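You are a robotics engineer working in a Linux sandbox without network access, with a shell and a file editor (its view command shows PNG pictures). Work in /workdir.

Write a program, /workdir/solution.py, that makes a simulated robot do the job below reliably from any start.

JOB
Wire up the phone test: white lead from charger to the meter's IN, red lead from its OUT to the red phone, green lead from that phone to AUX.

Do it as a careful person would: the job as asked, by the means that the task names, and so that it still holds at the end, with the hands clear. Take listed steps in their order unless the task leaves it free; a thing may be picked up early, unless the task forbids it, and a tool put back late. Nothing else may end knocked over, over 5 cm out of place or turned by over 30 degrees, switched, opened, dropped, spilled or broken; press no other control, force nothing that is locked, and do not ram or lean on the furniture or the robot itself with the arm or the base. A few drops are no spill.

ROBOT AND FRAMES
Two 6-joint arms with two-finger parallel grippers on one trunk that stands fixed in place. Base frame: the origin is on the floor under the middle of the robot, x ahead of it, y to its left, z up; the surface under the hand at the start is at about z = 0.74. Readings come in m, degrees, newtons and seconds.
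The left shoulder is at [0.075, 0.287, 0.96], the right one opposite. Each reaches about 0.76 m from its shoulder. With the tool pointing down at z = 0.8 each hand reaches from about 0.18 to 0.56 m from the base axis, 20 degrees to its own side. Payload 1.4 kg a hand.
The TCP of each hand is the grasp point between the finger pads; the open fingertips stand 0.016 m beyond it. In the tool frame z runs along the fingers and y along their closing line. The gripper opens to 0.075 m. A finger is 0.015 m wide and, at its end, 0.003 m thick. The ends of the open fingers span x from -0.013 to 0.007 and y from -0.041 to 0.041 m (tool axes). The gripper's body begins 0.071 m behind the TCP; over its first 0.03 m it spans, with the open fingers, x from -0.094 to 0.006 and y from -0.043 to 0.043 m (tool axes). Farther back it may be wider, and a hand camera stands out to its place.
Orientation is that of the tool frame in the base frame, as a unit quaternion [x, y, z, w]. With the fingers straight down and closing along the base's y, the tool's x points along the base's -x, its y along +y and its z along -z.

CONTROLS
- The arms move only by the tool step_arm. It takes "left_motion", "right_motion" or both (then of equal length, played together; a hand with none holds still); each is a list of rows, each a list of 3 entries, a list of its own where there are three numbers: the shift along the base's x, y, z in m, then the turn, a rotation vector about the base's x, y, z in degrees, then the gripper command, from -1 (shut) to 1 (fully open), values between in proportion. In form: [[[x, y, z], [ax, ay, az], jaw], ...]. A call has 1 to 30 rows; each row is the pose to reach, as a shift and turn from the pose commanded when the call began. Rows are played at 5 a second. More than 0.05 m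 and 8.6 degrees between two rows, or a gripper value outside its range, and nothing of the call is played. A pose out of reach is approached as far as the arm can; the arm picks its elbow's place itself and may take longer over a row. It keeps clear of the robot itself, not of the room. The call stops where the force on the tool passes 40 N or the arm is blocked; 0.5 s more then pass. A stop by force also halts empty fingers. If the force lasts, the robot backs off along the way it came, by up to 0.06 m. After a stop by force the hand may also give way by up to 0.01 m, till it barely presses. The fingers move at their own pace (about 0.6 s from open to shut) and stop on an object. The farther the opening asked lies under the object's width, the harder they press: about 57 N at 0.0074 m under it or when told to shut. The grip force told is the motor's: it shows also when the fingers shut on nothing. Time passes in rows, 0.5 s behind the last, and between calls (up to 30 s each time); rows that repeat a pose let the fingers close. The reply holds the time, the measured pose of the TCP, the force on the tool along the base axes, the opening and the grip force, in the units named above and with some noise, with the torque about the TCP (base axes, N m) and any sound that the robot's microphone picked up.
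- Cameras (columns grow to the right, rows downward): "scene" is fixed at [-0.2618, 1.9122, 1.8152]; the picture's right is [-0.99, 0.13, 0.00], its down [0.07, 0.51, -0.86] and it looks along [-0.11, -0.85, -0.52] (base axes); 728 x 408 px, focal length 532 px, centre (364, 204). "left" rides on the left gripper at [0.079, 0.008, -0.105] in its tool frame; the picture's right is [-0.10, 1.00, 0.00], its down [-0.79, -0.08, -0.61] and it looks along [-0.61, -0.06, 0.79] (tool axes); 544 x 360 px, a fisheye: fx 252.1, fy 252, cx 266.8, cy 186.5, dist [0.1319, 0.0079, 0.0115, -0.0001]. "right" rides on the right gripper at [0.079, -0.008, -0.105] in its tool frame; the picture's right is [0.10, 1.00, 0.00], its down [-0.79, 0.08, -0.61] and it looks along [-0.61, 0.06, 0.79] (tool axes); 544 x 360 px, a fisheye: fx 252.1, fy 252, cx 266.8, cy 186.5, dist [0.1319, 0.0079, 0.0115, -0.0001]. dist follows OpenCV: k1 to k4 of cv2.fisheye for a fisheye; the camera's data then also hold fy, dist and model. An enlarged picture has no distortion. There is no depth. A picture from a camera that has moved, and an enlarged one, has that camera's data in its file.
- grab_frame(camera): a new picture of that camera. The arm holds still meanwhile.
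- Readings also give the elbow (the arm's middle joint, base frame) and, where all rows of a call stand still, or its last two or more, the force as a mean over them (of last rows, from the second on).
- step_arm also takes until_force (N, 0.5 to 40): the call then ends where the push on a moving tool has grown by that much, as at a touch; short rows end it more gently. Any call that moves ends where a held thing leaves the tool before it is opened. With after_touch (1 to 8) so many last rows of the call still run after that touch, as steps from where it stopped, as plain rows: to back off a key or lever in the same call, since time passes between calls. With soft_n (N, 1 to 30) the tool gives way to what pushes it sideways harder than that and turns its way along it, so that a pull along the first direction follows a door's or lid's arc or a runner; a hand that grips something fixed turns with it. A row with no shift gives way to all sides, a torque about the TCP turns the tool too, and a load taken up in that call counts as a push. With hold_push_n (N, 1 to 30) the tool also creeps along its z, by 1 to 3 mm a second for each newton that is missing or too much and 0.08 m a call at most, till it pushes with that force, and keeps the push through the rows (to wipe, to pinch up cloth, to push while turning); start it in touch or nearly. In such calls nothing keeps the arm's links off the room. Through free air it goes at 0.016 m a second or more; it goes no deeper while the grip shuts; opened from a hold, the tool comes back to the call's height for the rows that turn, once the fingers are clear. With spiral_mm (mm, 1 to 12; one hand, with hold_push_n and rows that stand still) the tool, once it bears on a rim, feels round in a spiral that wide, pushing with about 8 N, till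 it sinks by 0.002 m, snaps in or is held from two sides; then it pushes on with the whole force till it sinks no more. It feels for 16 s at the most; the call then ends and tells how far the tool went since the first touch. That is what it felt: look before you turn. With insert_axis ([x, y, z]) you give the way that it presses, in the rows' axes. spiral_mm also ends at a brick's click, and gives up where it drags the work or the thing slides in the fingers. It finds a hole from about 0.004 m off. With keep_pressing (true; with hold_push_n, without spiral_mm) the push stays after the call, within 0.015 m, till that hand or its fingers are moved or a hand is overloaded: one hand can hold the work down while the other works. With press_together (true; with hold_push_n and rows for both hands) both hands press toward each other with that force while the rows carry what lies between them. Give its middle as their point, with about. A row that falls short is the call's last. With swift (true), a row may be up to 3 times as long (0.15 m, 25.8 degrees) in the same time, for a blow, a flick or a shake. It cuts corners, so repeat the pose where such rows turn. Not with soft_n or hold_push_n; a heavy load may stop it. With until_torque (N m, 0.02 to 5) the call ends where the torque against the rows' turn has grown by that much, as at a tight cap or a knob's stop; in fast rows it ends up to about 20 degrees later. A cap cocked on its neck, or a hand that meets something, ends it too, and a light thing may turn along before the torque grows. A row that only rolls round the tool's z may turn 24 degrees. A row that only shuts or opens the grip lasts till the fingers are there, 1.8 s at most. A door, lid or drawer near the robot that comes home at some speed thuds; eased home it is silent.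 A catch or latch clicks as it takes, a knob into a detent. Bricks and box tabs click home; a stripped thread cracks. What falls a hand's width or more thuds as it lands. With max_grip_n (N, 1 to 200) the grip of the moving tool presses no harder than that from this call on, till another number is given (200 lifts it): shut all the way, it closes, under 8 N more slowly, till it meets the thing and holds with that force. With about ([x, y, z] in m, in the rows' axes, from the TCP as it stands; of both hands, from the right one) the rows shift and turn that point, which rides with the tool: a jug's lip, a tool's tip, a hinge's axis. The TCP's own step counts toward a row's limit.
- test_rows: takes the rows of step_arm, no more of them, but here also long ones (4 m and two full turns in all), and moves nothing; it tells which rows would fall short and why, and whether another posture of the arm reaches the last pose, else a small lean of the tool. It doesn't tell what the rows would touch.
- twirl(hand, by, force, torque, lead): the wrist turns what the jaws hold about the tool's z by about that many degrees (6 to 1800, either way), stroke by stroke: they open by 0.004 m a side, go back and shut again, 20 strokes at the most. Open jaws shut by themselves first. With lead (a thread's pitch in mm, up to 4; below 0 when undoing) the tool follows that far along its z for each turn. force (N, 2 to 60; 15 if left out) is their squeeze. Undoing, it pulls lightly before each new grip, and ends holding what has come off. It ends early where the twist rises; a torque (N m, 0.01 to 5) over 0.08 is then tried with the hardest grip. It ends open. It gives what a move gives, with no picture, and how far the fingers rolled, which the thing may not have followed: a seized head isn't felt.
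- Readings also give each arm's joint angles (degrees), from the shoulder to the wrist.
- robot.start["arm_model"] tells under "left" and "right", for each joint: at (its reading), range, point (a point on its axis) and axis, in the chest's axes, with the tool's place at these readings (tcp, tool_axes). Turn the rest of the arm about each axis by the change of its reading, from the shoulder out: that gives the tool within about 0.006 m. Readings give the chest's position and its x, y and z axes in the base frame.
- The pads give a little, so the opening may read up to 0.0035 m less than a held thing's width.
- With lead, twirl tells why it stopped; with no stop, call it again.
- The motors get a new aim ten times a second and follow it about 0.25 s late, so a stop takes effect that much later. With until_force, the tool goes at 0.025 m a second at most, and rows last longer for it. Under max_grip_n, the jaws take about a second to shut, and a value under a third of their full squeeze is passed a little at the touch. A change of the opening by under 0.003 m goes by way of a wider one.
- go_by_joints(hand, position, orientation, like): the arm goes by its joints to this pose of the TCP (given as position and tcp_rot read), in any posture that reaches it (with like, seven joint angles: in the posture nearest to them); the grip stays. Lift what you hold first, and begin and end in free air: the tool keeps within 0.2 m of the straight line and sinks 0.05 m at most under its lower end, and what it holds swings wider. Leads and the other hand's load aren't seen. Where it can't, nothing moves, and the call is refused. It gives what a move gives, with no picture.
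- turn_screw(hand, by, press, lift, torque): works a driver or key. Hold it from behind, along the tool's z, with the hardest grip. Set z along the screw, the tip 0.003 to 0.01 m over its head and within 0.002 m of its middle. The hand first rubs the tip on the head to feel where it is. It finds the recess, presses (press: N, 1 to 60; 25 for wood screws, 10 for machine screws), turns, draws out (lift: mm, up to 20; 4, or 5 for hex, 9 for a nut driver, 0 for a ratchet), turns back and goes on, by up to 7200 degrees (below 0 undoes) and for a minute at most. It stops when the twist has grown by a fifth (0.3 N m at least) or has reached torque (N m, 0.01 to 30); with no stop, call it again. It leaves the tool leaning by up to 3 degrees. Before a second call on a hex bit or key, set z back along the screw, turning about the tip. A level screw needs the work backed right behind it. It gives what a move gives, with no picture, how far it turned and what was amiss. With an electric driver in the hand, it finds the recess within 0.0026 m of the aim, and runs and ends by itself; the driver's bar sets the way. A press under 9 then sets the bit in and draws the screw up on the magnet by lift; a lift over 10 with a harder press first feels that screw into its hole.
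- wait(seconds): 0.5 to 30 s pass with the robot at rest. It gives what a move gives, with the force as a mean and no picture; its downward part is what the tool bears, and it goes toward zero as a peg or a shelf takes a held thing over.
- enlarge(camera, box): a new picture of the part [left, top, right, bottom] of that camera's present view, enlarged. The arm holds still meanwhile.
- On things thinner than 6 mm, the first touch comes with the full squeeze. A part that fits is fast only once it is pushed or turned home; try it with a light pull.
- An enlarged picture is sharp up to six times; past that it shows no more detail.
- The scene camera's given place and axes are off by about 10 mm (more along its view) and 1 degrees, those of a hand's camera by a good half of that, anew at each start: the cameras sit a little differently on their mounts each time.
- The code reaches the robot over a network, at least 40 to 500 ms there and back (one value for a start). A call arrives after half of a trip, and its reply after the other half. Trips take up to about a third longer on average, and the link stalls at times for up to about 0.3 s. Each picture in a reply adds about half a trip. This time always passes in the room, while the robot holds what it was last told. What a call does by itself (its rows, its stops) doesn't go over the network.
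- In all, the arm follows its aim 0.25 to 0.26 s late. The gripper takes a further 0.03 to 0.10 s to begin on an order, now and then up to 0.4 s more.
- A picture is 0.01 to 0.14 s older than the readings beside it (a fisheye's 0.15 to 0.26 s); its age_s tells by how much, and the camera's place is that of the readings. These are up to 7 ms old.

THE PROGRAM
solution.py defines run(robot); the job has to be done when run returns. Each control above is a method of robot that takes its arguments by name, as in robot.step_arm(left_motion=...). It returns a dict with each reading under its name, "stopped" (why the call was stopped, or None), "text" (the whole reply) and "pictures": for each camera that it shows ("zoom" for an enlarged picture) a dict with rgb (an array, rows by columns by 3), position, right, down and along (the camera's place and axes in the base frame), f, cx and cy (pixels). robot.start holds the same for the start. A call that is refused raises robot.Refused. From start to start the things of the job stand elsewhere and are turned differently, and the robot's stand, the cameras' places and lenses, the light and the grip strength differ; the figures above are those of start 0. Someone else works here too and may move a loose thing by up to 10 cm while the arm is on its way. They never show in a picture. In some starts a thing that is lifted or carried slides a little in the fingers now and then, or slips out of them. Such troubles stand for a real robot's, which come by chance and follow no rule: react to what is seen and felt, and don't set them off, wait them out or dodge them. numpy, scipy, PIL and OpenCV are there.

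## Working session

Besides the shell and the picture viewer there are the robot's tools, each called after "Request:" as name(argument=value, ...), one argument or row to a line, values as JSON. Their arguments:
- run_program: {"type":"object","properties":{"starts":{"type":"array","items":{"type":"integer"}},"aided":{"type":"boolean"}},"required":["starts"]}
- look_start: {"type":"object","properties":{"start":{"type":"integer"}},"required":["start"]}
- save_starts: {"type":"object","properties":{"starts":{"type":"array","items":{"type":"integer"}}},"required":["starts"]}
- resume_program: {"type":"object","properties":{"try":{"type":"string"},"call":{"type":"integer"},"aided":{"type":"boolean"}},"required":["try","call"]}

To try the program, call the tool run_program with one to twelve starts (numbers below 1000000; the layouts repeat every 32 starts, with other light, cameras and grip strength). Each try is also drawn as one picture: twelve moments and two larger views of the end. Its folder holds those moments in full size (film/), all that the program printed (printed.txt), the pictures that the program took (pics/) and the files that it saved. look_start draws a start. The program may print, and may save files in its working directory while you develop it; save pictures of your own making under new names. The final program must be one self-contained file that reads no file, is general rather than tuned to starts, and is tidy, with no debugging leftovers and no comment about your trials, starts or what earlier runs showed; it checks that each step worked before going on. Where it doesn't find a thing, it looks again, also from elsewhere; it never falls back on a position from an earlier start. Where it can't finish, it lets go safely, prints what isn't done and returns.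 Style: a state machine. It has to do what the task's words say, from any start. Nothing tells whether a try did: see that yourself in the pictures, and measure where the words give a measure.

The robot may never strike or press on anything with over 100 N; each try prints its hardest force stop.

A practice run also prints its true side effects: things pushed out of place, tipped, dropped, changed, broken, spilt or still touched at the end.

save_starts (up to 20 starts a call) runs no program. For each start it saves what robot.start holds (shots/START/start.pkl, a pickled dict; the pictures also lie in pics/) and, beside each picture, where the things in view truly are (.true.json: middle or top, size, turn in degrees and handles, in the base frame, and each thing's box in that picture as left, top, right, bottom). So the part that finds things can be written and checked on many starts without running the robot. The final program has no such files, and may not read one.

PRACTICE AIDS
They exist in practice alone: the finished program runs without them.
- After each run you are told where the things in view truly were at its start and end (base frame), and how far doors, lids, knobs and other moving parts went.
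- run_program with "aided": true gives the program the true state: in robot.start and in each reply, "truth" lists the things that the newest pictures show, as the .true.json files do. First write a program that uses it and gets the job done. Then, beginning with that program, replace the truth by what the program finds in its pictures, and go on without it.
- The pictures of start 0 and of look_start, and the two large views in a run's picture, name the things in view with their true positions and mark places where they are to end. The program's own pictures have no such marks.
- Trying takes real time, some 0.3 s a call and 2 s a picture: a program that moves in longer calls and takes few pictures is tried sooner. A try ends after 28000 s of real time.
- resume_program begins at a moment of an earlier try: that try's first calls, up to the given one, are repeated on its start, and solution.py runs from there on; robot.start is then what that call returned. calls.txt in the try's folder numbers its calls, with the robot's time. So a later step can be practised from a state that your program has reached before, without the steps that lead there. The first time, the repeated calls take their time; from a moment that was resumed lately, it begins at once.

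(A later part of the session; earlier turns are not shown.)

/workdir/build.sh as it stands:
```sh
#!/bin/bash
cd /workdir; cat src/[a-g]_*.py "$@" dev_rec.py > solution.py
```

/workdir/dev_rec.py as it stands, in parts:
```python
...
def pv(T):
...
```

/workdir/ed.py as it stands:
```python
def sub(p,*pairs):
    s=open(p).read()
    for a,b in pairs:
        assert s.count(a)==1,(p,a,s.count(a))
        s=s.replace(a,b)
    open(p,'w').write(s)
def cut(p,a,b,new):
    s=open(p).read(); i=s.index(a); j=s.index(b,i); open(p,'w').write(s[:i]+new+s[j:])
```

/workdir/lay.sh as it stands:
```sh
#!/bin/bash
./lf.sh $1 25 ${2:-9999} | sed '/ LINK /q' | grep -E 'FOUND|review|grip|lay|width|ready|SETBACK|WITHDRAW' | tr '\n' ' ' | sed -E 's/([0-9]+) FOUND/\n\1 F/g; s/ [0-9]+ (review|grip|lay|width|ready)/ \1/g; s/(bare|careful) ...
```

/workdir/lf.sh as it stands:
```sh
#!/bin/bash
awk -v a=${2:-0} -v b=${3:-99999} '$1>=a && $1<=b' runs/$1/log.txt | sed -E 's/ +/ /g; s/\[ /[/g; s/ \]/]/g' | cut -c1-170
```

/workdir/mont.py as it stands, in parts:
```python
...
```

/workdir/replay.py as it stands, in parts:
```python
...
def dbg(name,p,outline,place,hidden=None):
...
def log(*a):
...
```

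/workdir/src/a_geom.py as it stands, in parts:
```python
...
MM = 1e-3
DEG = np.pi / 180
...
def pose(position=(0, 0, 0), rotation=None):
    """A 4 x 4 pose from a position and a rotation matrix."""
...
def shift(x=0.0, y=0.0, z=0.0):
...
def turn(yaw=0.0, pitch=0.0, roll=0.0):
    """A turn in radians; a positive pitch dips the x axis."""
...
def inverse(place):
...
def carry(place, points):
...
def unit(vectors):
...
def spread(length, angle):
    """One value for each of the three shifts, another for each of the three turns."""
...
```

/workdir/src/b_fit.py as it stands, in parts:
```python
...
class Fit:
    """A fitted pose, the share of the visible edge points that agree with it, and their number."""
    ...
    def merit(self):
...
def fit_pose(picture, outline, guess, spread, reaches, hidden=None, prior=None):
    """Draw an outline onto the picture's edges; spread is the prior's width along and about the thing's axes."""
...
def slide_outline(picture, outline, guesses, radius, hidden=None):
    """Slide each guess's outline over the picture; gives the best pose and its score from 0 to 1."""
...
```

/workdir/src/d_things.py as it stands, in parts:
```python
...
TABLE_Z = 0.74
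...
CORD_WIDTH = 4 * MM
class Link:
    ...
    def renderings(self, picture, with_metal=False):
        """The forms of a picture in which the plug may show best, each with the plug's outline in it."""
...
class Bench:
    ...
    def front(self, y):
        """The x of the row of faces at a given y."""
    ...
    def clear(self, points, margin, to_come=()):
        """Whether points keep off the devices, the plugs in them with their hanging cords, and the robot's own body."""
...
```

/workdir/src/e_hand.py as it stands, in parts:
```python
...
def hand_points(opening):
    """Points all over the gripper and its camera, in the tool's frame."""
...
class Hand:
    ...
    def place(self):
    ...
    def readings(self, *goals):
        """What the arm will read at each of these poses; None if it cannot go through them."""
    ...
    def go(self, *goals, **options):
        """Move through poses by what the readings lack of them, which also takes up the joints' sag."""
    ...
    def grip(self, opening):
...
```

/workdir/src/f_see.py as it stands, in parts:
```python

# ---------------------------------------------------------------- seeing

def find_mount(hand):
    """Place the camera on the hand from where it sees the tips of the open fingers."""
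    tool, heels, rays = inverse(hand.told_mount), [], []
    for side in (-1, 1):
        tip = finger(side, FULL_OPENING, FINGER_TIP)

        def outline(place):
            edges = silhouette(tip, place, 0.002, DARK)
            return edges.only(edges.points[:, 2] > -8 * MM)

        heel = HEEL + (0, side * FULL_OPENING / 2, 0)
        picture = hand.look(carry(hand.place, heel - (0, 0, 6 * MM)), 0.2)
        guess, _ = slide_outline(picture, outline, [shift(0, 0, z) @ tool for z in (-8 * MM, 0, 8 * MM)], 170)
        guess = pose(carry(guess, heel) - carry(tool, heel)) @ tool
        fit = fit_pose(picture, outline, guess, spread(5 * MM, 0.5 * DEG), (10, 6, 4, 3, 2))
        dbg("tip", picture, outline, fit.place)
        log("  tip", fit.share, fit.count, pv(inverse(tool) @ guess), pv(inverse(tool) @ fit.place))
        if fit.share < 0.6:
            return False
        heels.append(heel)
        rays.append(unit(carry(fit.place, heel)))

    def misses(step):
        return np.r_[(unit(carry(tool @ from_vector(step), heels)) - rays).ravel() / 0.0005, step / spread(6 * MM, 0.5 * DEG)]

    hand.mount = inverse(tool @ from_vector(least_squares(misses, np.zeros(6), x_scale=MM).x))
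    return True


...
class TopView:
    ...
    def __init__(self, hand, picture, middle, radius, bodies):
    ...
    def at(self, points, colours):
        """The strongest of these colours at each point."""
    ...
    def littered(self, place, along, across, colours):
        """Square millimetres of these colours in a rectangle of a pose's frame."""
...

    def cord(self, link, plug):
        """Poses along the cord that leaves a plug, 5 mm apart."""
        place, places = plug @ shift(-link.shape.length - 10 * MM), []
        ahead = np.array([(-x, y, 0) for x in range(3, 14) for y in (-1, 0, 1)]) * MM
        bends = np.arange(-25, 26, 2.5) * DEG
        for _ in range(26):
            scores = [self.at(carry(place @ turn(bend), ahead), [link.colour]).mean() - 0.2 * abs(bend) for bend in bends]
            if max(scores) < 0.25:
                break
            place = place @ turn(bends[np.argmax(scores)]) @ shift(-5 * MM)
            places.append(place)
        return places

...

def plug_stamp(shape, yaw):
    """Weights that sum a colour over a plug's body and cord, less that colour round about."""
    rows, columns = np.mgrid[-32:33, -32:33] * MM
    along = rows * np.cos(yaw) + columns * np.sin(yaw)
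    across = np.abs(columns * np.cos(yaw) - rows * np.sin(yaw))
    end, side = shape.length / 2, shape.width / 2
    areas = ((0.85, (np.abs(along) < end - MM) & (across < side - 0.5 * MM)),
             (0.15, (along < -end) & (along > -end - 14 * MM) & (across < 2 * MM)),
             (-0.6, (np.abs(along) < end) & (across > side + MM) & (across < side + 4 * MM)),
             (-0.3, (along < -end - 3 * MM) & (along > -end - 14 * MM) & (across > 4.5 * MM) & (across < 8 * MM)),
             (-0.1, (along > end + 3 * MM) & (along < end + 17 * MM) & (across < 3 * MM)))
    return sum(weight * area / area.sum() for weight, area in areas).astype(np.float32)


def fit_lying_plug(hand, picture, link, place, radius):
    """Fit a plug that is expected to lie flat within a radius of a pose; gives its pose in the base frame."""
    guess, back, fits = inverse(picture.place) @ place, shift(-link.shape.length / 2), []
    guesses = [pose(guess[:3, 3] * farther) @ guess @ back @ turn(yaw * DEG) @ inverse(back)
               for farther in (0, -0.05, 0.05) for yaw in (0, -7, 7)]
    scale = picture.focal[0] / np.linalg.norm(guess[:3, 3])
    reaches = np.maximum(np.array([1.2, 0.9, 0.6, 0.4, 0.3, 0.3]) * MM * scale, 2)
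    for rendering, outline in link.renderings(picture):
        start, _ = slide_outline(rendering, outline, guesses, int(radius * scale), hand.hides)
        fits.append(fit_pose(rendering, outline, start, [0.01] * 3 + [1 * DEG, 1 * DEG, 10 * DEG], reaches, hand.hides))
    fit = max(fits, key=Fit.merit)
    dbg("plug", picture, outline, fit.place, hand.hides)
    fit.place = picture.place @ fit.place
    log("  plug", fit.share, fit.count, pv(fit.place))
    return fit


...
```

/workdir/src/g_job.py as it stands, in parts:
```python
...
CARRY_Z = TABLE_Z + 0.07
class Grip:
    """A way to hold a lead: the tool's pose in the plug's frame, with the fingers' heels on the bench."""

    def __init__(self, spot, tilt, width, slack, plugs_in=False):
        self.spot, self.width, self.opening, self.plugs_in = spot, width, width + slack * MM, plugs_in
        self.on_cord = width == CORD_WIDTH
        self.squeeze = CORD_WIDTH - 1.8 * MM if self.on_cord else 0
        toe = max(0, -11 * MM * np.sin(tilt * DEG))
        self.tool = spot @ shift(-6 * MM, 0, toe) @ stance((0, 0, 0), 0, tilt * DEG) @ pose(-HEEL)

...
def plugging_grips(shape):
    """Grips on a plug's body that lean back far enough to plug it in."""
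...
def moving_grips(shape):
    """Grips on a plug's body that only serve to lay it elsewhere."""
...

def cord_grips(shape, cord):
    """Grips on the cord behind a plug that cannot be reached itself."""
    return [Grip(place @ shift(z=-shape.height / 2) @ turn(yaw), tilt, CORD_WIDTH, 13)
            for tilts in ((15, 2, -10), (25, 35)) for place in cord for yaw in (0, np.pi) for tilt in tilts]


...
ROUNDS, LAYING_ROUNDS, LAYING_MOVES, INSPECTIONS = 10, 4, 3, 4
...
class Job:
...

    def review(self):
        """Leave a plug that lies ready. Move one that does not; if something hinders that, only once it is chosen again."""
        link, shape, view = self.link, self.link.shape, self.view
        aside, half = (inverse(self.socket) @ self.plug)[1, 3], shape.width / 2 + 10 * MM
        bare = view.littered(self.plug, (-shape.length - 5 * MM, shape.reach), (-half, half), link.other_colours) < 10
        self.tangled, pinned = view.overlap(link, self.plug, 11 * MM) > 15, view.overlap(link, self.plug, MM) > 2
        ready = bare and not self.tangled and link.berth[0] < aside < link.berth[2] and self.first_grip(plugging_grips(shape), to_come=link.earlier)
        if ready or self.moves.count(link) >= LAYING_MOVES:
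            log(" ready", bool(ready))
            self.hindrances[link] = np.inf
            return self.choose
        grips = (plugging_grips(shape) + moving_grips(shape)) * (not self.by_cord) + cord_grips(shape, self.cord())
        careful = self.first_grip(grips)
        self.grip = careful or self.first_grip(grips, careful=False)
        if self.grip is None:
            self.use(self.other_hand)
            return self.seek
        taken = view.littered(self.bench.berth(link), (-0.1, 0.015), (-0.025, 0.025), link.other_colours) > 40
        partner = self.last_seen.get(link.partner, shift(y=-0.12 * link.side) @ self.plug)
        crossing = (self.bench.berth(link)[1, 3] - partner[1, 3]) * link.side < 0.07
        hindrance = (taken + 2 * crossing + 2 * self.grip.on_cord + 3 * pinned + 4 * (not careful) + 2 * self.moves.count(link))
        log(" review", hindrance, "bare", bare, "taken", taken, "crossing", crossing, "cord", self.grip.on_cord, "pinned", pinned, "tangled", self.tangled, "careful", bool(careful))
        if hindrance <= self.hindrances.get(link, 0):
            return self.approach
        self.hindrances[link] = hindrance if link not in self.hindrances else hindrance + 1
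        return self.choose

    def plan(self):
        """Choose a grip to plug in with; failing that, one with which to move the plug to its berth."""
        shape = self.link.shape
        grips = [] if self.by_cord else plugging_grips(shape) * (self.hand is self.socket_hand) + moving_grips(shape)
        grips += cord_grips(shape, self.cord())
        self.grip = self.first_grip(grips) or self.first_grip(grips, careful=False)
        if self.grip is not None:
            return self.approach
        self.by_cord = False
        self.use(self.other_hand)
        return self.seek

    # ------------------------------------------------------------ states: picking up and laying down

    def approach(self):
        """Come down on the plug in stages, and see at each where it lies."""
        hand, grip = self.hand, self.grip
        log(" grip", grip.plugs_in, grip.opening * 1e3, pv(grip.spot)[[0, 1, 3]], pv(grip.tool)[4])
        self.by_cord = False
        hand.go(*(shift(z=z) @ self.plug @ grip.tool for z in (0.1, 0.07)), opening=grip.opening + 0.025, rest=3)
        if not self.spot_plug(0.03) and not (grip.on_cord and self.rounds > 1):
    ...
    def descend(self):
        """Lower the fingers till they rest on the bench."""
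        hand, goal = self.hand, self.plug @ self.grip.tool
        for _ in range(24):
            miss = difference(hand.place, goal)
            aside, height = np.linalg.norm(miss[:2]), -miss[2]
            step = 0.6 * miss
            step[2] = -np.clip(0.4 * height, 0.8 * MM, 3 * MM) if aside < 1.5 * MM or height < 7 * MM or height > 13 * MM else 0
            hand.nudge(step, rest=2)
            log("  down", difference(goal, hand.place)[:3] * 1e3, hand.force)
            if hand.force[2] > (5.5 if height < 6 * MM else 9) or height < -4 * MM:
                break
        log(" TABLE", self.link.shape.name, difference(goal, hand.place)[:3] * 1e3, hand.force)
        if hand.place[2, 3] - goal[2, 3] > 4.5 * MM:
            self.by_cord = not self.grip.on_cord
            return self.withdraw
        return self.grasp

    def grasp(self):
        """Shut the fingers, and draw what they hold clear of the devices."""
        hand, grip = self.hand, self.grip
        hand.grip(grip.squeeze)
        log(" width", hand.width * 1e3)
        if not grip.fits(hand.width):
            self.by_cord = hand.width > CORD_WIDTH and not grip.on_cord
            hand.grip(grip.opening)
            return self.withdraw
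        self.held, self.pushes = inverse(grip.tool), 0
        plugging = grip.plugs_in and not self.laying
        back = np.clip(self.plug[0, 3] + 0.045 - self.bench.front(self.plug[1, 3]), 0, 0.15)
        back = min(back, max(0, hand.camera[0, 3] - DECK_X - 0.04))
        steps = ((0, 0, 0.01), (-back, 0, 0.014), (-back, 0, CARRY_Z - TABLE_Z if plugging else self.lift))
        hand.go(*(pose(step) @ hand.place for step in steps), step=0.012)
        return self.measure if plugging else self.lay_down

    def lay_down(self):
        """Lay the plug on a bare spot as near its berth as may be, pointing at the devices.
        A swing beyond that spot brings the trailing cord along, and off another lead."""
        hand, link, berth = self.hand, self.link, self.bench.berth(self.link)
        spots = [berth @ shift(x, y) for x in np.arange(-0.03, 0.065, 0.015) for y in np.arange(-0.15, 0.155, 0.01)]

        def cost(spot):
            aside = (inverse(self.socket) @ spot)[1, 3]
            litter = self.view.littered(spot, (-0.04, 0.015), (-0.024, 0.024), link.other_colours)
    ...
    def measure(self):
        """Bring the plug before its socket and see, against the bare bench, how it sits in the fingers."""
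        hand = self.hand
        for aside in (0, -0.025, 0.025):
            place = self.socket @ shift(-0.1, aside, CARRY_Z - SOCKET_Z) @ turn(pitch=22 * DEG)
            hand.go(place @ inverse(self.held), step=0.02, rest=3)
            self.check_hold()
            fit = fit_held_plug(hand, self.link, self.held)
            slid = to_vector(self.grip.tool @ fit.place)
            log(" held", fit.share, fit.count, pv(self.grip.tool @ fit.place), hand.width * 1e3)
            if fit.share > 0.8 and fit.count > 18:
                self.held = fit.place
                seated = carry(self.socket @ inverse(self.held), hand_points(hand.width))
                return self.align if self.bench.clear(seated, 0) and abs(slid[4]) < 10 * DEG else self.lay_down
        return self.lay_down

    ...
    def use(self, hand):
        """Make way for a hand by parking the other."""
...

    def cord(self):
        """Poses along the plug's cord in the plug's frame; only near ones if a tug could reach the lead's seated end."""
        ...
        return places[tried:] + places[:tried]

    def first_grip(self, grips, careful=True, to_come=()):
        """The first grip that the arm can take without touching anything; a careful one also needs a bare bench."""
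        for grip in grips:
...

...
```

View /workdir/view/a.png

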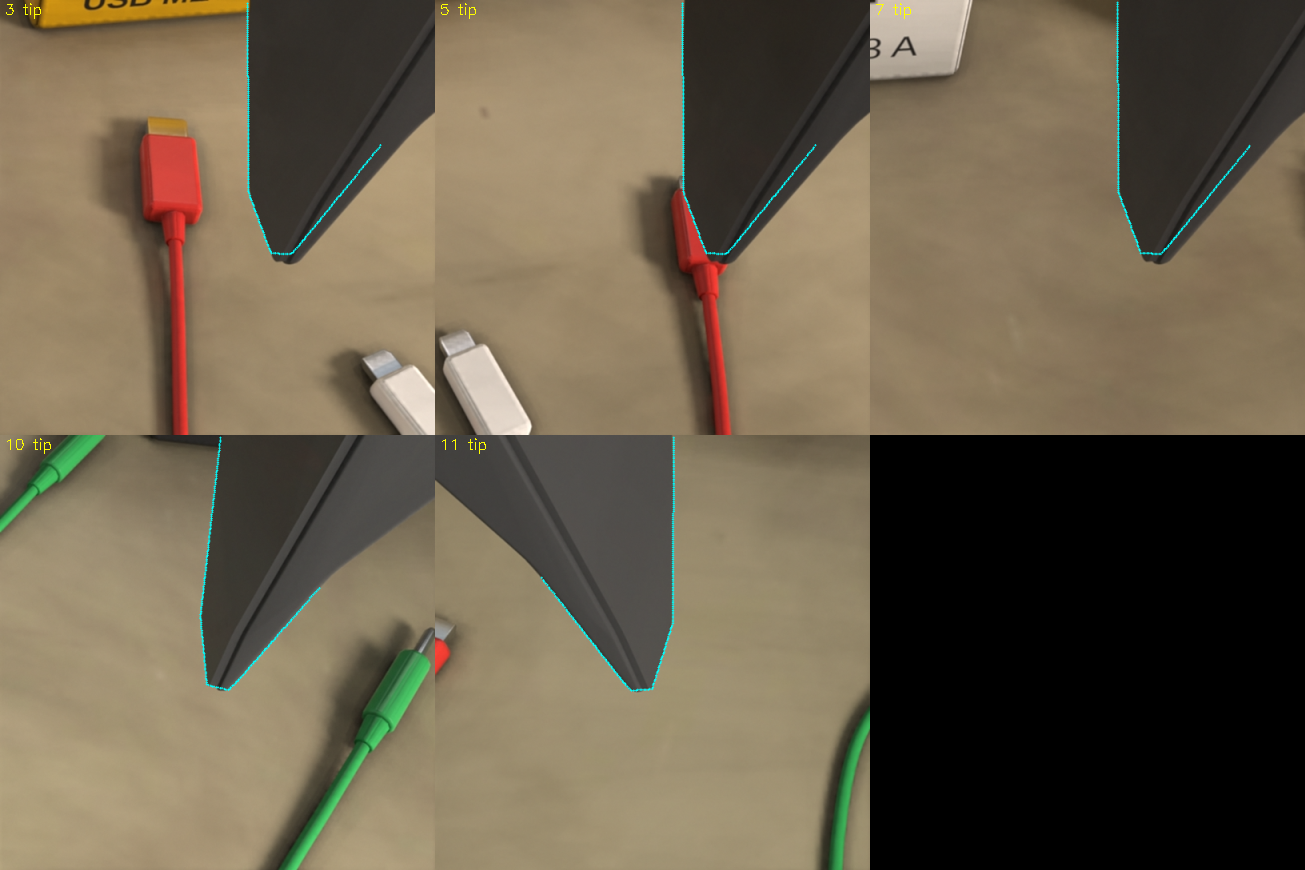

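```bash
cd /workdir && python - <<'EOF'
from ed import *
cut('src/f_see.py',"        guess, _ = slide_outline(picture, outline, [shift(0, 0, z) @ tool","        heels.append(heel)",'''        guess = tool
        for radius in (170, 40, 20):
            slid, _ = slide_outline(picture, outline, [shift(z=z * MM) @ guess for z in (0, -5, 5)], radius)
            guess = pose(carry(slid, heel) - carry(tool, heel)) @ tool
        fit = max((fit_pose(picture, outline, shift(z=z * MM) @ guess, spread(5 * MM, 0.5 * DEG), (12, 8, 6, 4, 3, 2))
                   for z in (0, -2, 2)), key=Fit.merit)
        dbg("tip", picture, outline, fit.place)
        log("  tip", fit.share, fit.count, pv(inverse(tool) @ guess), pv(inverse(tool) @ fit.place))
        if fit.share < 0.7:
            return False
''')
EOF
./build.sh; for d in 019_start{0,1,2,4,5,6,7,8,9,10,11} 021_start{3,13,20,25} 022_start{12,17}; do echo -n "$d "; python replay.py $d 1-8 new log | grep -E 'tip|mount' | awk '$2=="tip"{printf "%s ",$3} $2=="mount"{print}' | tr '\n' ' ' | sed -E 's/ +/ /g'; echo; done
```

```text
019_start0 0.98 0.97 4 mount [-4.5 -4.3 -0.7 -0.1 0. -0. ] 0.96 0.96 8 mount [-5.2 -3.2 1.9 0.2 -0. -0. ] 
019_start1 0.97 0.98 4 mount [ 1.4 -1.8 -7.1 -0. -0. 0. ] 0.87 0.96 8 mount [ 5.4 -1.8 -12.8 0.2 -0. 0. ] 
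019_start2 0.96 0.97 4 mount [ -5.2 -15.3 -0.9 -0.1 -0. 0. ] 0.97 0.97 8 mount [-2.7 -5.5 -4.3 0. -0. 0. ] 
019_start4 0.97 0.97 4 mount [-2.7 -2.3 13.5 -0.4 0. -0. ] 0.97 0.97 8 mount [-0.5 -2.8 2.3 0.7 -0.1 -0. ] 
019_start5 0.96 0.98 4 mount [ 3.5 -1.7 -1. 0.3 -0. 0. ] 0.84 
019_start6 0.88 0.97 4 mount [ 3.8 -2.1 9.9 -0.6 0.1 -0. ] 0.89 0.87 8 mount [ 3.1 4.4 -10.6 0.3 -0. 0. ] 
019_start7 0.9 0.93 4 mount [ 3.1 1.9 0.9 0.2 -0. 0. ] 0.97 0.97 8 mount [-2.5 -5.9 2.4 -0.3 0. 0. ] 
019_start8 0.97 0.98 4 mount [-0.4 -1.7 -6.3 -0.7 0.1 -0. ] 0.91 0.9 8 mount [ 2.9 3.8 -0. 0.1 -0. -0. ] 
019_start9 0.95 0.97 4 mount [-1.4 -0.6 -6.1 -0.2 0. 0. ] 0.97 0.96 8 mount [-2.4 -6.8 4.9 -0.3 0. 0. ] 
019_start10 0.88 0.8 4 mount [-1.2 4.4 -6.7 0.3 -0. 0. ] 0.95 0.93 8 mount [ 8.7 1. -7.4 0. 0. 0. ] 
019_start11 0.97 0.98 4 mount [ 3.1 -4. -4.5 -0.2 0. 0. ] 0.87 0.9 8 mount [-0.3 2.6 1.4 0.4 -0.1 -0. ] 
021_start3 0.96 0.97 4 mount [ 0.1 -3.5 7.7 0.7 -0.1 0. ] 0.96 0.94 8 mount [ 8.1 1.1 6.3 0.2 -0. -0. ] 
021_start13 0.95 0.94 4 mount [-2.2 0.9 0.6 0.2 -0. 0. ] 0.94 0.96 8 mount [-3.4 0.9 -2. -0.4 0. 0. ] 
021_start20 0.97 0.98 4 mount [-1. -0. 9. 0.2 -0. -0. ] 0.97 0.96 8 mount [-2.3 -3.5 9.9 0.1 -0. -0. ] 
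021_start25 0.96 0.97 4 mount [ 3.6 -4.2 9. -0.3 0.1 -0. ] 0.97 0.93 8 mount [-4.1 -2. 8.5 0.2 -0. -0. ] 
022_start12 0.96 0.98 4 mount [-1.7 -1.1 -7.2 -0.7 0.1 -0. ] 0.97 0.95 8 mount [ 5.2 -1.1 0.7 0.6 -0.1 -0. ] 
022_start17 0.93 
```

```bash
cd /workdir && python tv.py 022_start13 83 110 164 218 260 309 351 400; cp view/a.png view/b.png
```

```text
(no output)
```

View /workdir/view/b.png

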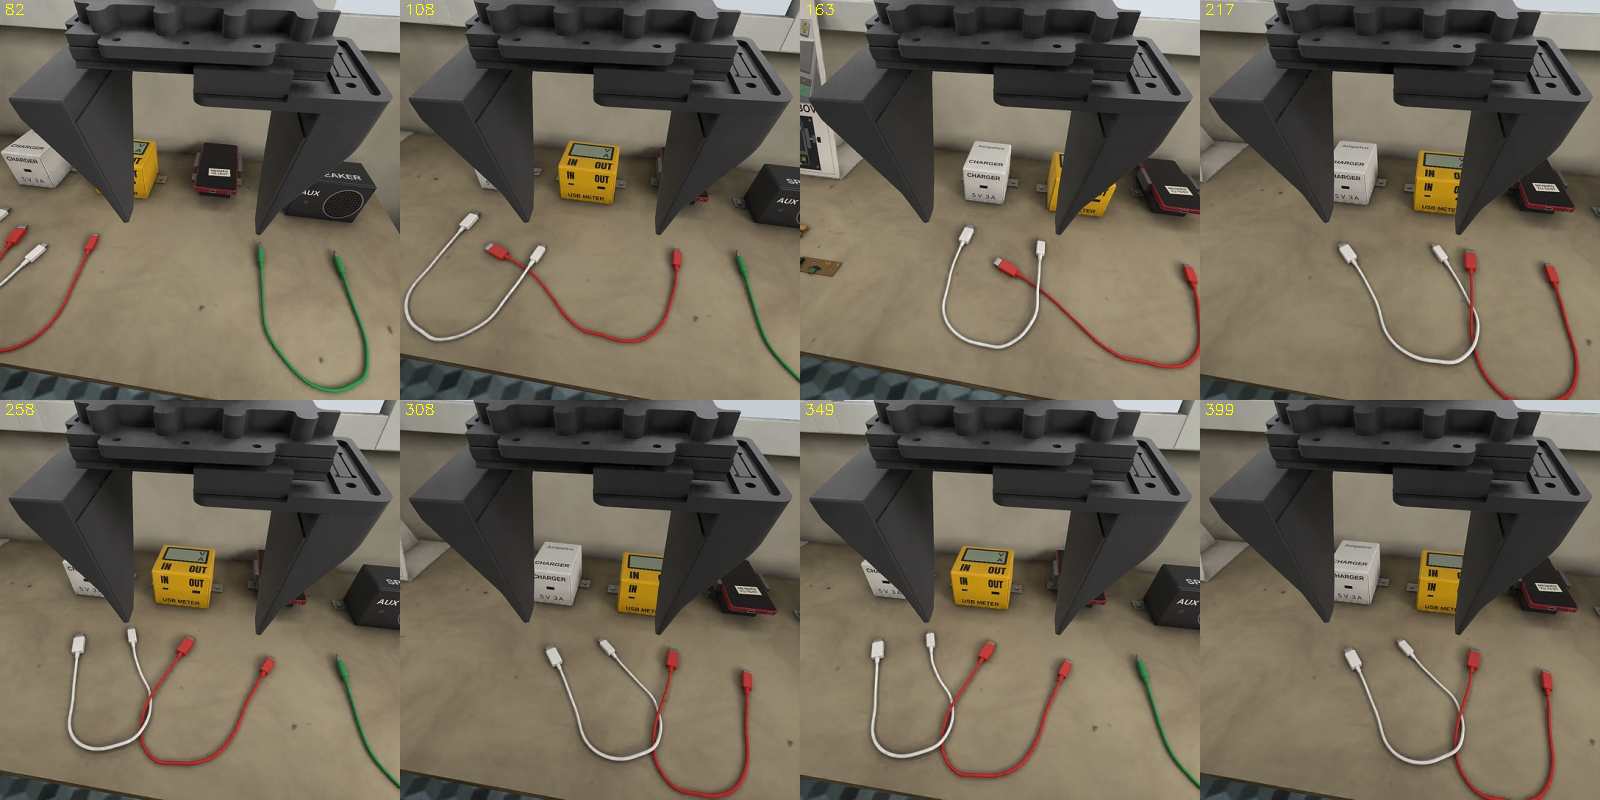

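```bash
cd /workdir && n=$(grep -m1 "LINK 2" runs/022_start13/log.txt | cut -d' ' -f1);  ./lf.sh 022_start13 $n 999 | grep -vE 'creep|down|press|error|guess| (SEEK|PLAN|APPROACH)$|device' | cut -c1-100 | head -44; python pp.py 022_start13 $((n+3)) $((n+4)) $((n+5)) $((n+7)) $((n+8)) $((n+9))  $((n+10)) $((n+11))
```

```text
518 CHOOSE
518 LINK 2 the red lead's wide plug in the meter's OUT
522 plug 0.49 36 [424.7 -190.5 724.8 -37.6 0.3 -0.2]
523 plug 0.82 63 [443.1 -93.8 743.7 -87.9 -0.3 -0.3]
523 plug 0.73 46 [447.6 -92.8 740.7 -88.1 -0.3 -0.1]
523 FOUND 2 [442.5 -93.9 -87.9] [-82. -23.5]
523 grip False 31.0 [-18. 0. 0.] 2.0
525 plug 0.81 122 [442.5 -92.7 745.5 -79.2 0.5 -0.4]
525 spot [-1.1 0.1 1. 8.7]
527 plug 0.76 124 [443. -99.9 734.7 -79.4 0.2 -0.5]
527 spot [6. -0.6 -9.8 -0.2]
527 DESCEND
535 TABLE wide plug [-0.5 1.6 7.5] [-3. -2.9 9.4]
535 WITHDRAW
540 plug 0.49 37 [425. -190.1 724.7 -37.6 0.4 -0.2]
541 plug 0.79 63 [443.2 -93.8 743.5 -88. -0.2 -0.4]
541 plug 0.7 45 [447.6 -92.6 740.7 -88.5 -0.3 -0.2]
541 FOUND 2 [442.4 -93.8 -88.] [-82. -23.5]
541 grip False 17.0 [-43. 0. 0.] -10.0
543 plug 0.8 109 [441.2 -91.6 745.6 -79.3 0.6 -0.7]
543 spot [-2.3 -1.1 1.1 8.7]
545 plug 0.84 82 [443.1 -97. 735.8 -80.3 0.9 -1.2]
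545 spot [3.3 0.1 -8.7 -1.]
545 DESCEND
554 TABLE wide plug [-1.4 0.8 7.3] [0.9 -2.2 9.8]
554 WITHDRAW
559 plug 0.48 36 [425.2 -190.3 724.5 -37.7 0.4 -0.2]
560 plug 0.81 64 [448.9 -93.3 742.6 -83.4 -0.1 0.3]
560 plug 0.75 47 [455.5 -91.7 737.1 -83.6 -0.1 0.6]
560 FOUND 2 [447.3 -93.4 -83.4] [-77.1 -22.9]
560 grip False 31.0 [-18. 0. 0.] 15.0
562 plug 0.45 67 [448.8 -100.5 733.8 -75.4 0.4 -0.6]
562 WITHDRAW
567 plug 0.49 36 [424.3 -190.5 725.3 -37.6 0.3 -0.2]
568 plug 0.81 65 [447.9 -93.5 743.5 -83.1 0. 0.3]
568 plug 0.68 42 [451.7 -92.5 741.5 -83.4 0. 0.5]
568 FOUND 2 [447.1 -93.5 -83.1] [-77.3 -23.]
568 grip False 31.0 [-18. 0. 0.] 15.0
570 plug 0.45 66 [448.2 -100.2 734.2 -75.3 0.4 -0.6]
570 WITHDRAW
575 plug 0.5 36 [425. -190.2 724.1 -37.7 0.4 -0.2]
576 plug 0.81 65 [448.2 -93.2 743.3 -82.9 0.1 0.3]
576 plug 0.74 46 [450.8 -92.3 742.8 -83.3 0.1 0.5]
576 FOUND 2 [447.3 -93.2 -82.9] [-77.2 -22.7]
```

View /workdir/view/a.png

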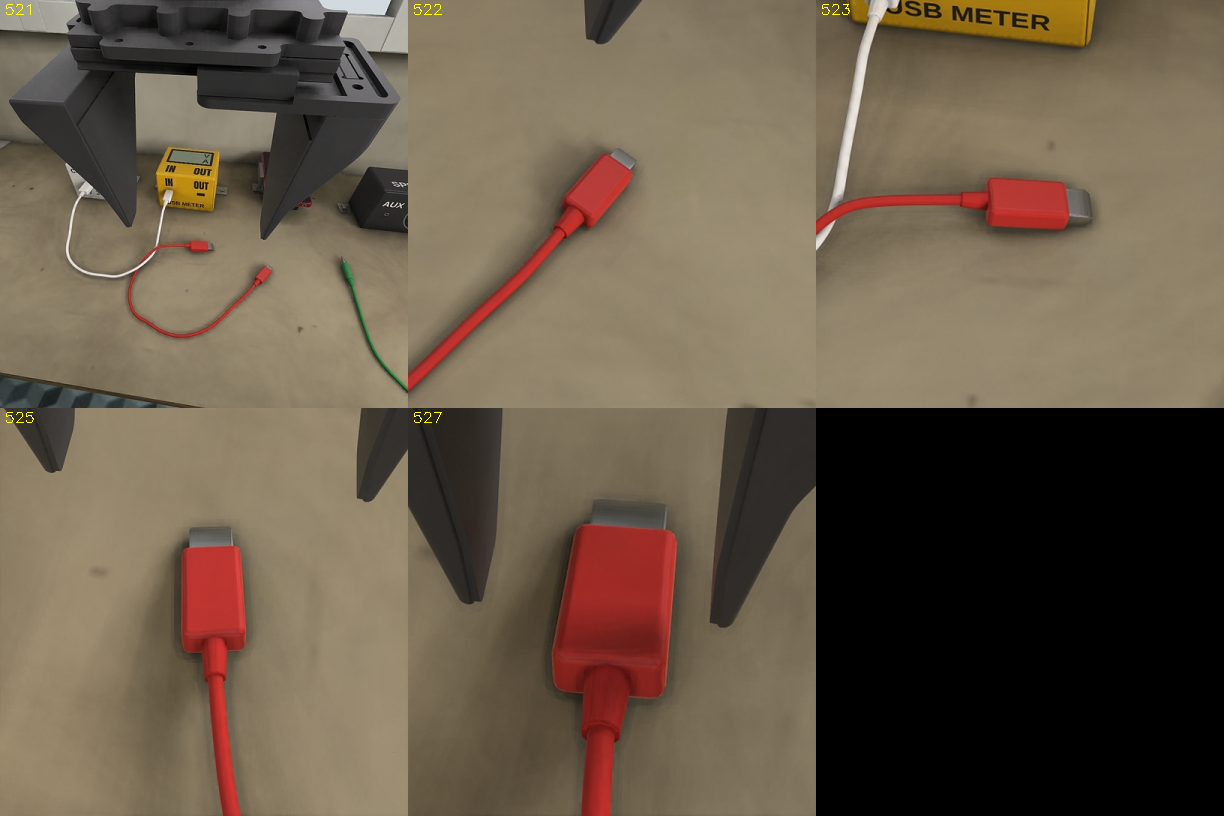

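```bash
cd /workdir && python - <<'EOF'
from ed import *
p='src/f_see.py'
cut(p,"    def cord(self, link, plug):","def plug_stamp",'''    def course(self, link, plug):
        """Poses 5 mm apart along a lead, from the front of a plug as far as its cord can be followed."""
        places = [plug @ shift(-x * MM) for x in range(0, 40, 5)]
        ahead = np.array([(-x, y, 0) for x in range(3, 14) for y in (-1, 0, 1)]) * MM
        bends = np.arange(-25, 26, 2.5) * DEG
        while len(places) < 44:
            scores = [self.at(carry(places[-1] @ turn(bend), ahead), [link.colour]).mean() - 0.2 * abs(bend) for bend in bends]
            if max(scores) < 0.25:
                break
            places.append(places[-1] @ turn(bends[np.argmax(scores)]) @ shift(-5 * MM))
        return places

    def overlap(self, link, course, width):
        """Square millimetres of other leads on each piece of a strip along the near half of a lead's course."""
        places = (course + [course[-1] @ shift(-x * MM) for x in (5, 10)])[:35]
        return np.array([self.littered(place, (-4.5 * MM, 0), ((MM - width) / 2, width / 2), link.other_colours) for place in places])

    def sweeps_over(self, link, pivot, start, end):
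        """Whether a lead that is swung about a pivot from one point to another passes over another lead."""
        points = [pivot + out * (start + on * (end - start) - pivot) for out, on in product(np.linspace(0.25, 1, 40), np.linspace(0, 1, 40))]
        return np.sum(self.at(np.array(points), link.other_colours) > 0.5) > 10


''')
cut(p,"def fit_lying_plug","    dbg(\"plug\"",'''def fit_lying_plug(hand, picture, link, place, radius):
    """Fit a plug that is expected within a radius of a pose, flat or else nose down; gives its pose in the base frame."""
    guess, back = inverse(picture.place) @ place, shift(-link.shape.length / 2)
    fit, scale = Fit(guess), picture.focal[0] / np.linalg.norm(guess[:3, 3])
    reaches = np.maximum(np.array([1.2, 0.9, 0.6, 0.4, 0.3, 0.3]) * MM * scale, 2)
    for pitch, leeway, edge in ((0, 1, 1), (11, 5, 1.3), (24, 5, 1.3)):
        guesses = [pose(guess[:3, 3] * farther) @ guess @ back @ turn(yaw * DEG) @ inverse(back) @ turn(pitch=pitch * DEG)
                   for farther in (0, -0.05, 0.05) for yaw in (0, -7, 7)]
        for rendering, outline in link.renderings(picture):
            start, _ = slide_outline(rendering, outline, guesses, int(radius * scale), hand.hides)
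            other = fit_pose(rendering, outline, start, [0.01] * 3 + [1 * DEG, leeway * DEG, 10 * DEG], reaches, hand.hides)
            fit = other if other.merit() > edge * fit.merit() else fit
        if fit.share > 0.9:
            break
''')
p='src/g_job.py'
cut(p,"def cord_grips","# ------",'''def cord_grips(shape, cord, draws_out=False):
    """Grips at places on the cord, for a plug that cannot be reached or must be drawn out from under another lead."""
    return [Grip(place @ shift(z=-shape.height / 2) @ turn(yaw), tilt, CORD_WIDTH, 13, draws_out=draws_out)
            for tilts in ((15, 2, -10), (25, 35)) for place in cord for yaw in (0, np.pi) for tilt in tilts]


''')
sub(p,('''    def __init__(self, spot, tilt, width, slack, plugs_in=False):
        self.spot, self.width, self.opening, self.plugs_in = spot, width, width + slack * MM, plugs_in
        self.on_cord = width == CORD_WIDTH
''','''    def __init__(self, spot, tilt, width, slack, plugs_in=False, draws_out=False):
        self.spot, self.width, self.opening = spot, width, width + slack * MM
        self.plugs_in, self.draws_out, self.on_cord = plugs_in, draws_out, width == CORD_WIDTH
'''))
cut(p,"    def review(self):","    # ------------------------------------------------------------ states: picking",'''    def review(self):
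        """Leave a plug that lies ready. Move one that does not; if something speaks against that, only once it is chosen again."""
        link, shape, view, berth = self.link, self.link.shape, self.view, self.bench.berth(self.link)
        aside, half = (inverse(self.socket) @ self.plug)[1, 3], shape.width / 2 + 10 * MM
        bare = view.littered(self.plug, (-shape.length - 5 * MM, shape.reach), (-half, half), link.other_colours) < 10
        placed = bare and link.berth[0] < aside < link.berth[2] and bool(self.first_grip(plugging_grips(shape), to_come=link.earlier))
        self.tangled = view.overlap(link, view.course(link, self.plug), 11 * MM).sum() > 15
        if placed and not self.tangled or self.moves.count(link) >= LAYING_MOVES:
            log(" ready", placed and not self.tangled)
            self.hindrances[link] = np.inf
            return self.choose
        hindrance = self.pick_grip()
        if self.grip is None:
            self.use(self.other_hand)
            return self.seek
        taken = view.littered(berth, (-0.1, 0.015), (-0.025, 0.025), link.other_colours) > 40
        partner = self.last_seen.get(link.partner, shift(y=-0.12 * link.side) @ self.plug)
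        crossing = (berth[1, 3] - partner[1, 3]) * link.side < 0.07
        hindrance += taken + 2 * crossing + 6 * placed + 2 * self.moves.count(link)
        log(" review", hindrance, "bare", bare, "taken", taken, "crossing", crossing, "cord", self.grip.on_cord, "placed", placed, "tangled", self.tangled)
        if hindrance <= self.hindrances.get(link, 0):
            return self.approach
        self.hindrances[link] = hindrance + (link in self.hindrances)
        return self.choose

    def plan(self):
        """Choose a grip to plug in with; failing that, one with which to move the plug to its berth."""
        self.pick_grip()
        if self.grip is not None:
            return self.approach
        self.by_cord = False
        self.use(self.other_hand)
        return self.seek

''')
cut(p,"    def cord(self):","    def first_grip",'''    def pick_grip(self):
        """Pick the best grip on the lead, if there is any; gives how much speaks against it.
        A plug whose cord runs under another lead must not be carried over that lead, or the two would be hooked together."""
        link, shape, view = self.link, self.link.shape, self.view
        course = view.course(link, self.plug)
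        dbg("top", view, course, self.plug)
        pin = max(np.flatnonzero(view.overlap(link, course, MM) > 1), default=0)
        hooks = pin and view.sweeps_over(link, course[min(pin, len(course) - 1)][:3, 3], self.plug[:3, 3], self.bench.berth(link)[:3, 3])
        cord = [inverse(self.plug) @ place for place in course[:22 if link.partner in self.bench.plugged else None]]
        tried = 8 + 3 * (self.rounds // 3)
        on_cord = cord_grips(shape, cord[tried:] + cord[8:tried])
        on_plug = [] if self.by_cord else plugging_grips(shape) * (self.hand is self.socket_hand) + moving_grips(shape)
        beyond = cord_grips(shape, cord[max(pin + 4, 8):], draws_out=True) if hooks else []
        risk = 9 if hooks else 3 if pin else 0
        log("  pin", pin, hooks)
        for hindrance, grips, careful in ((5, beyond, True), (risk, on_plug, True), (risk + 2, on_cord, True), (risk + 4, on_plug + on_cord, False)):
            self.grip = self.first_grip(grips, careful)
            if self.grip is not None:
                return hindrance
        return np.inf

''')
cut(p,'''        if hand.place[2, 3] - goal[2, 3] > 4.5 * MM:''','''    def grasp(self):''','''        if hand.place[2, 3] - goal[2, 3] > 10 * MM:
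            self.by_cord = not self.grip.on_cord
            return self.withdraw
        return self.grasp

''')
cut(p,'''        back = np.clip(self.plug[0, 3] + 0.045''','''    def lay_down(self):''','''        away = np.array([-np.clip(self.plug[0, 3] + 0.045 - self.bench.front(self.plug[1, 3]), 0, 0.15), 0, 0])
        if grip.draws_out:
            chord = self.plug[:3, :3] @ grip.spot[:3, 3] * (1, 1, 0)
            away += unit(chord) * min(np.linalg.norm(chord), 0.1)
        for part in np.linspace(1, 0, 6):
            drawn = pose(part * away + (0, 0, 0.006 if grip.draws_out else 0.014)) @ hand.place
            if self.bench.clear(carry(drawn, hand_points(grip.width)), 7 * MM) and hand.readings(drawn):
                break
        raised = pose(part * away + (0, 0, CARRY_Z - TABLE_Z if plugging else self.lift)) @ hand.place
        hand.go(shift(z=0.006 if grip.draws_out else 0.01) @ hand.place, drawn, raised, step=0.012)
        return self.measure if plugging else self.lay_down

''')
sub(p,('''                return self.align if self.bench.clear(seated, 0) and abs(slid[4]) < 10 * DEG else self.lay_down
''','''                firm = abs(slid[4]) < 10 * DEG and carry(self.grip.tool @ fit.place, (-0.6 * self.link.shape.length, 0, 0))[2] > -5 * MM
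                return self.align if firm and self.bench.clear(seated, 0) else self.lay_down
'''))
EOF
sed -i 's/(taken|crossing|cord|pinned|tangled) False/(taken|crossing|cord|placed|tangled) False/; s/FOUND|review|grip/FOUND|review| pin [1-9]|grip/; s/(review|grip|lay|width|ready)\/ /(review|pin|grip|lay|width|ready)\/ /' lay.sh
./build.sh; python -c "import solution"; grep -h " held " runs/02[12]_start*/log.txt | sed -E 's/ +/ /g; s/[][]//g' | awk '{print $3,$5,$6,$7,$8,$9,$10}' | sort -k4 -n | awk 'NR<=4||NR%6==0'; cat t_ly.py
```

```text
0.99 0.9 -0.1 -1.7 -0.1 4.4 0.6
1.0 -0.6 0.1 -1.3 0.4 -0.7 -0.2
1.0 -0.3 0.1 -1.1 0.2 0.2 0.3
0.99 -1.6 -0.2 -1. -0.4 0.1 0.1
0.99 -0.3 -0. -0.9 0.1 0.2 -0.5
1.0 0.4 0.2 -0.7 0.1 0.1 -0.1
1.0 -0.2 0.3 -0.4 1.1 1.6 0.
0.97 -0.9 -0. -0.1 0.2 -0.5 -0.1
1.0 0. 0.1 0.2 0.7 -0.1 -0.
from ft import *
import sys,ft
np.set_printoptions(precision=1,suppress=True,linewidth=200)
sel=[int(a) for a in sys.argv[1:] if a.isdigit()]
runs=[a for a in sys.argv[1:] if 'start' in a or a.endswith('_')]
for i,d in enumerate(cases('fit_lying_plug',runs)):
    if sel and i not in sel: continue
    f=call(fit_lying_plug,d,bool(sel))
    g=d['args'][2]
    print(i,d['run'][4:],d['n'],'L%d'%d['args'][1][1],'r%d'%(d['args'][3]*1e3),'old %.2f %d z%.1f'%(d['out'][1],d['out'][2],(d['out'][0][2,3]-g[2,3])*1e3),'new %.2f %d'%(f.share,f.count),pv(inverse(g)@f.place)[:4])
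if ft._ims: show()
```

```bash
cd /workdir && ./build.sh && wc -l solution.py src/*.py && ls
```

```text
  1616 solution.py
   121 src/a_geom.py
   183 src/b_fit.py
    56 src/c_print.py
   176 src/d_things.py
   202 src/e_hand.py
   237 src/f_see.py
   600 src/g_job.py
  3191 total
ba0.py
ba1.pkl
ba1.py
ba2.pkl
ba2.py
ba3.pkl
ba3.py
ba4.pkl
ba4.py
ba5.pkl
ba5.py
ba6.pkl
ba6.py
ba7.pkl
ba7.py
build.sh
cal_fit.py
ck.py
dev.py
dev_rec.py
ed.py
em.py
em2.py
ft.py
gen_models.py
harvest.py
hys.py
hys2.py
kin.py
lay.py
lay.sh
lf.sh
lg.sh
lib0.py
m1.py
mont.py
pics
pk.py
pp.py
q.py
rd.py
replay.py
runs
sc.py
scales.pkl
scales_set.py
shots
solution.py
src
src_old1
src_old2
start0
survey.pkl
t1.py
t2.py
t_held.py
t_ly.py
t_mask.py
t_seat.py
t_survey.py
t_w.py
tools.py
tv.py
view
x_cal.py
x_deck.py
x_hys.py
x_ins.py
x_lay.py
x_look.py
x_probe.py
x_q.py
x_run.py
x_side.py
```

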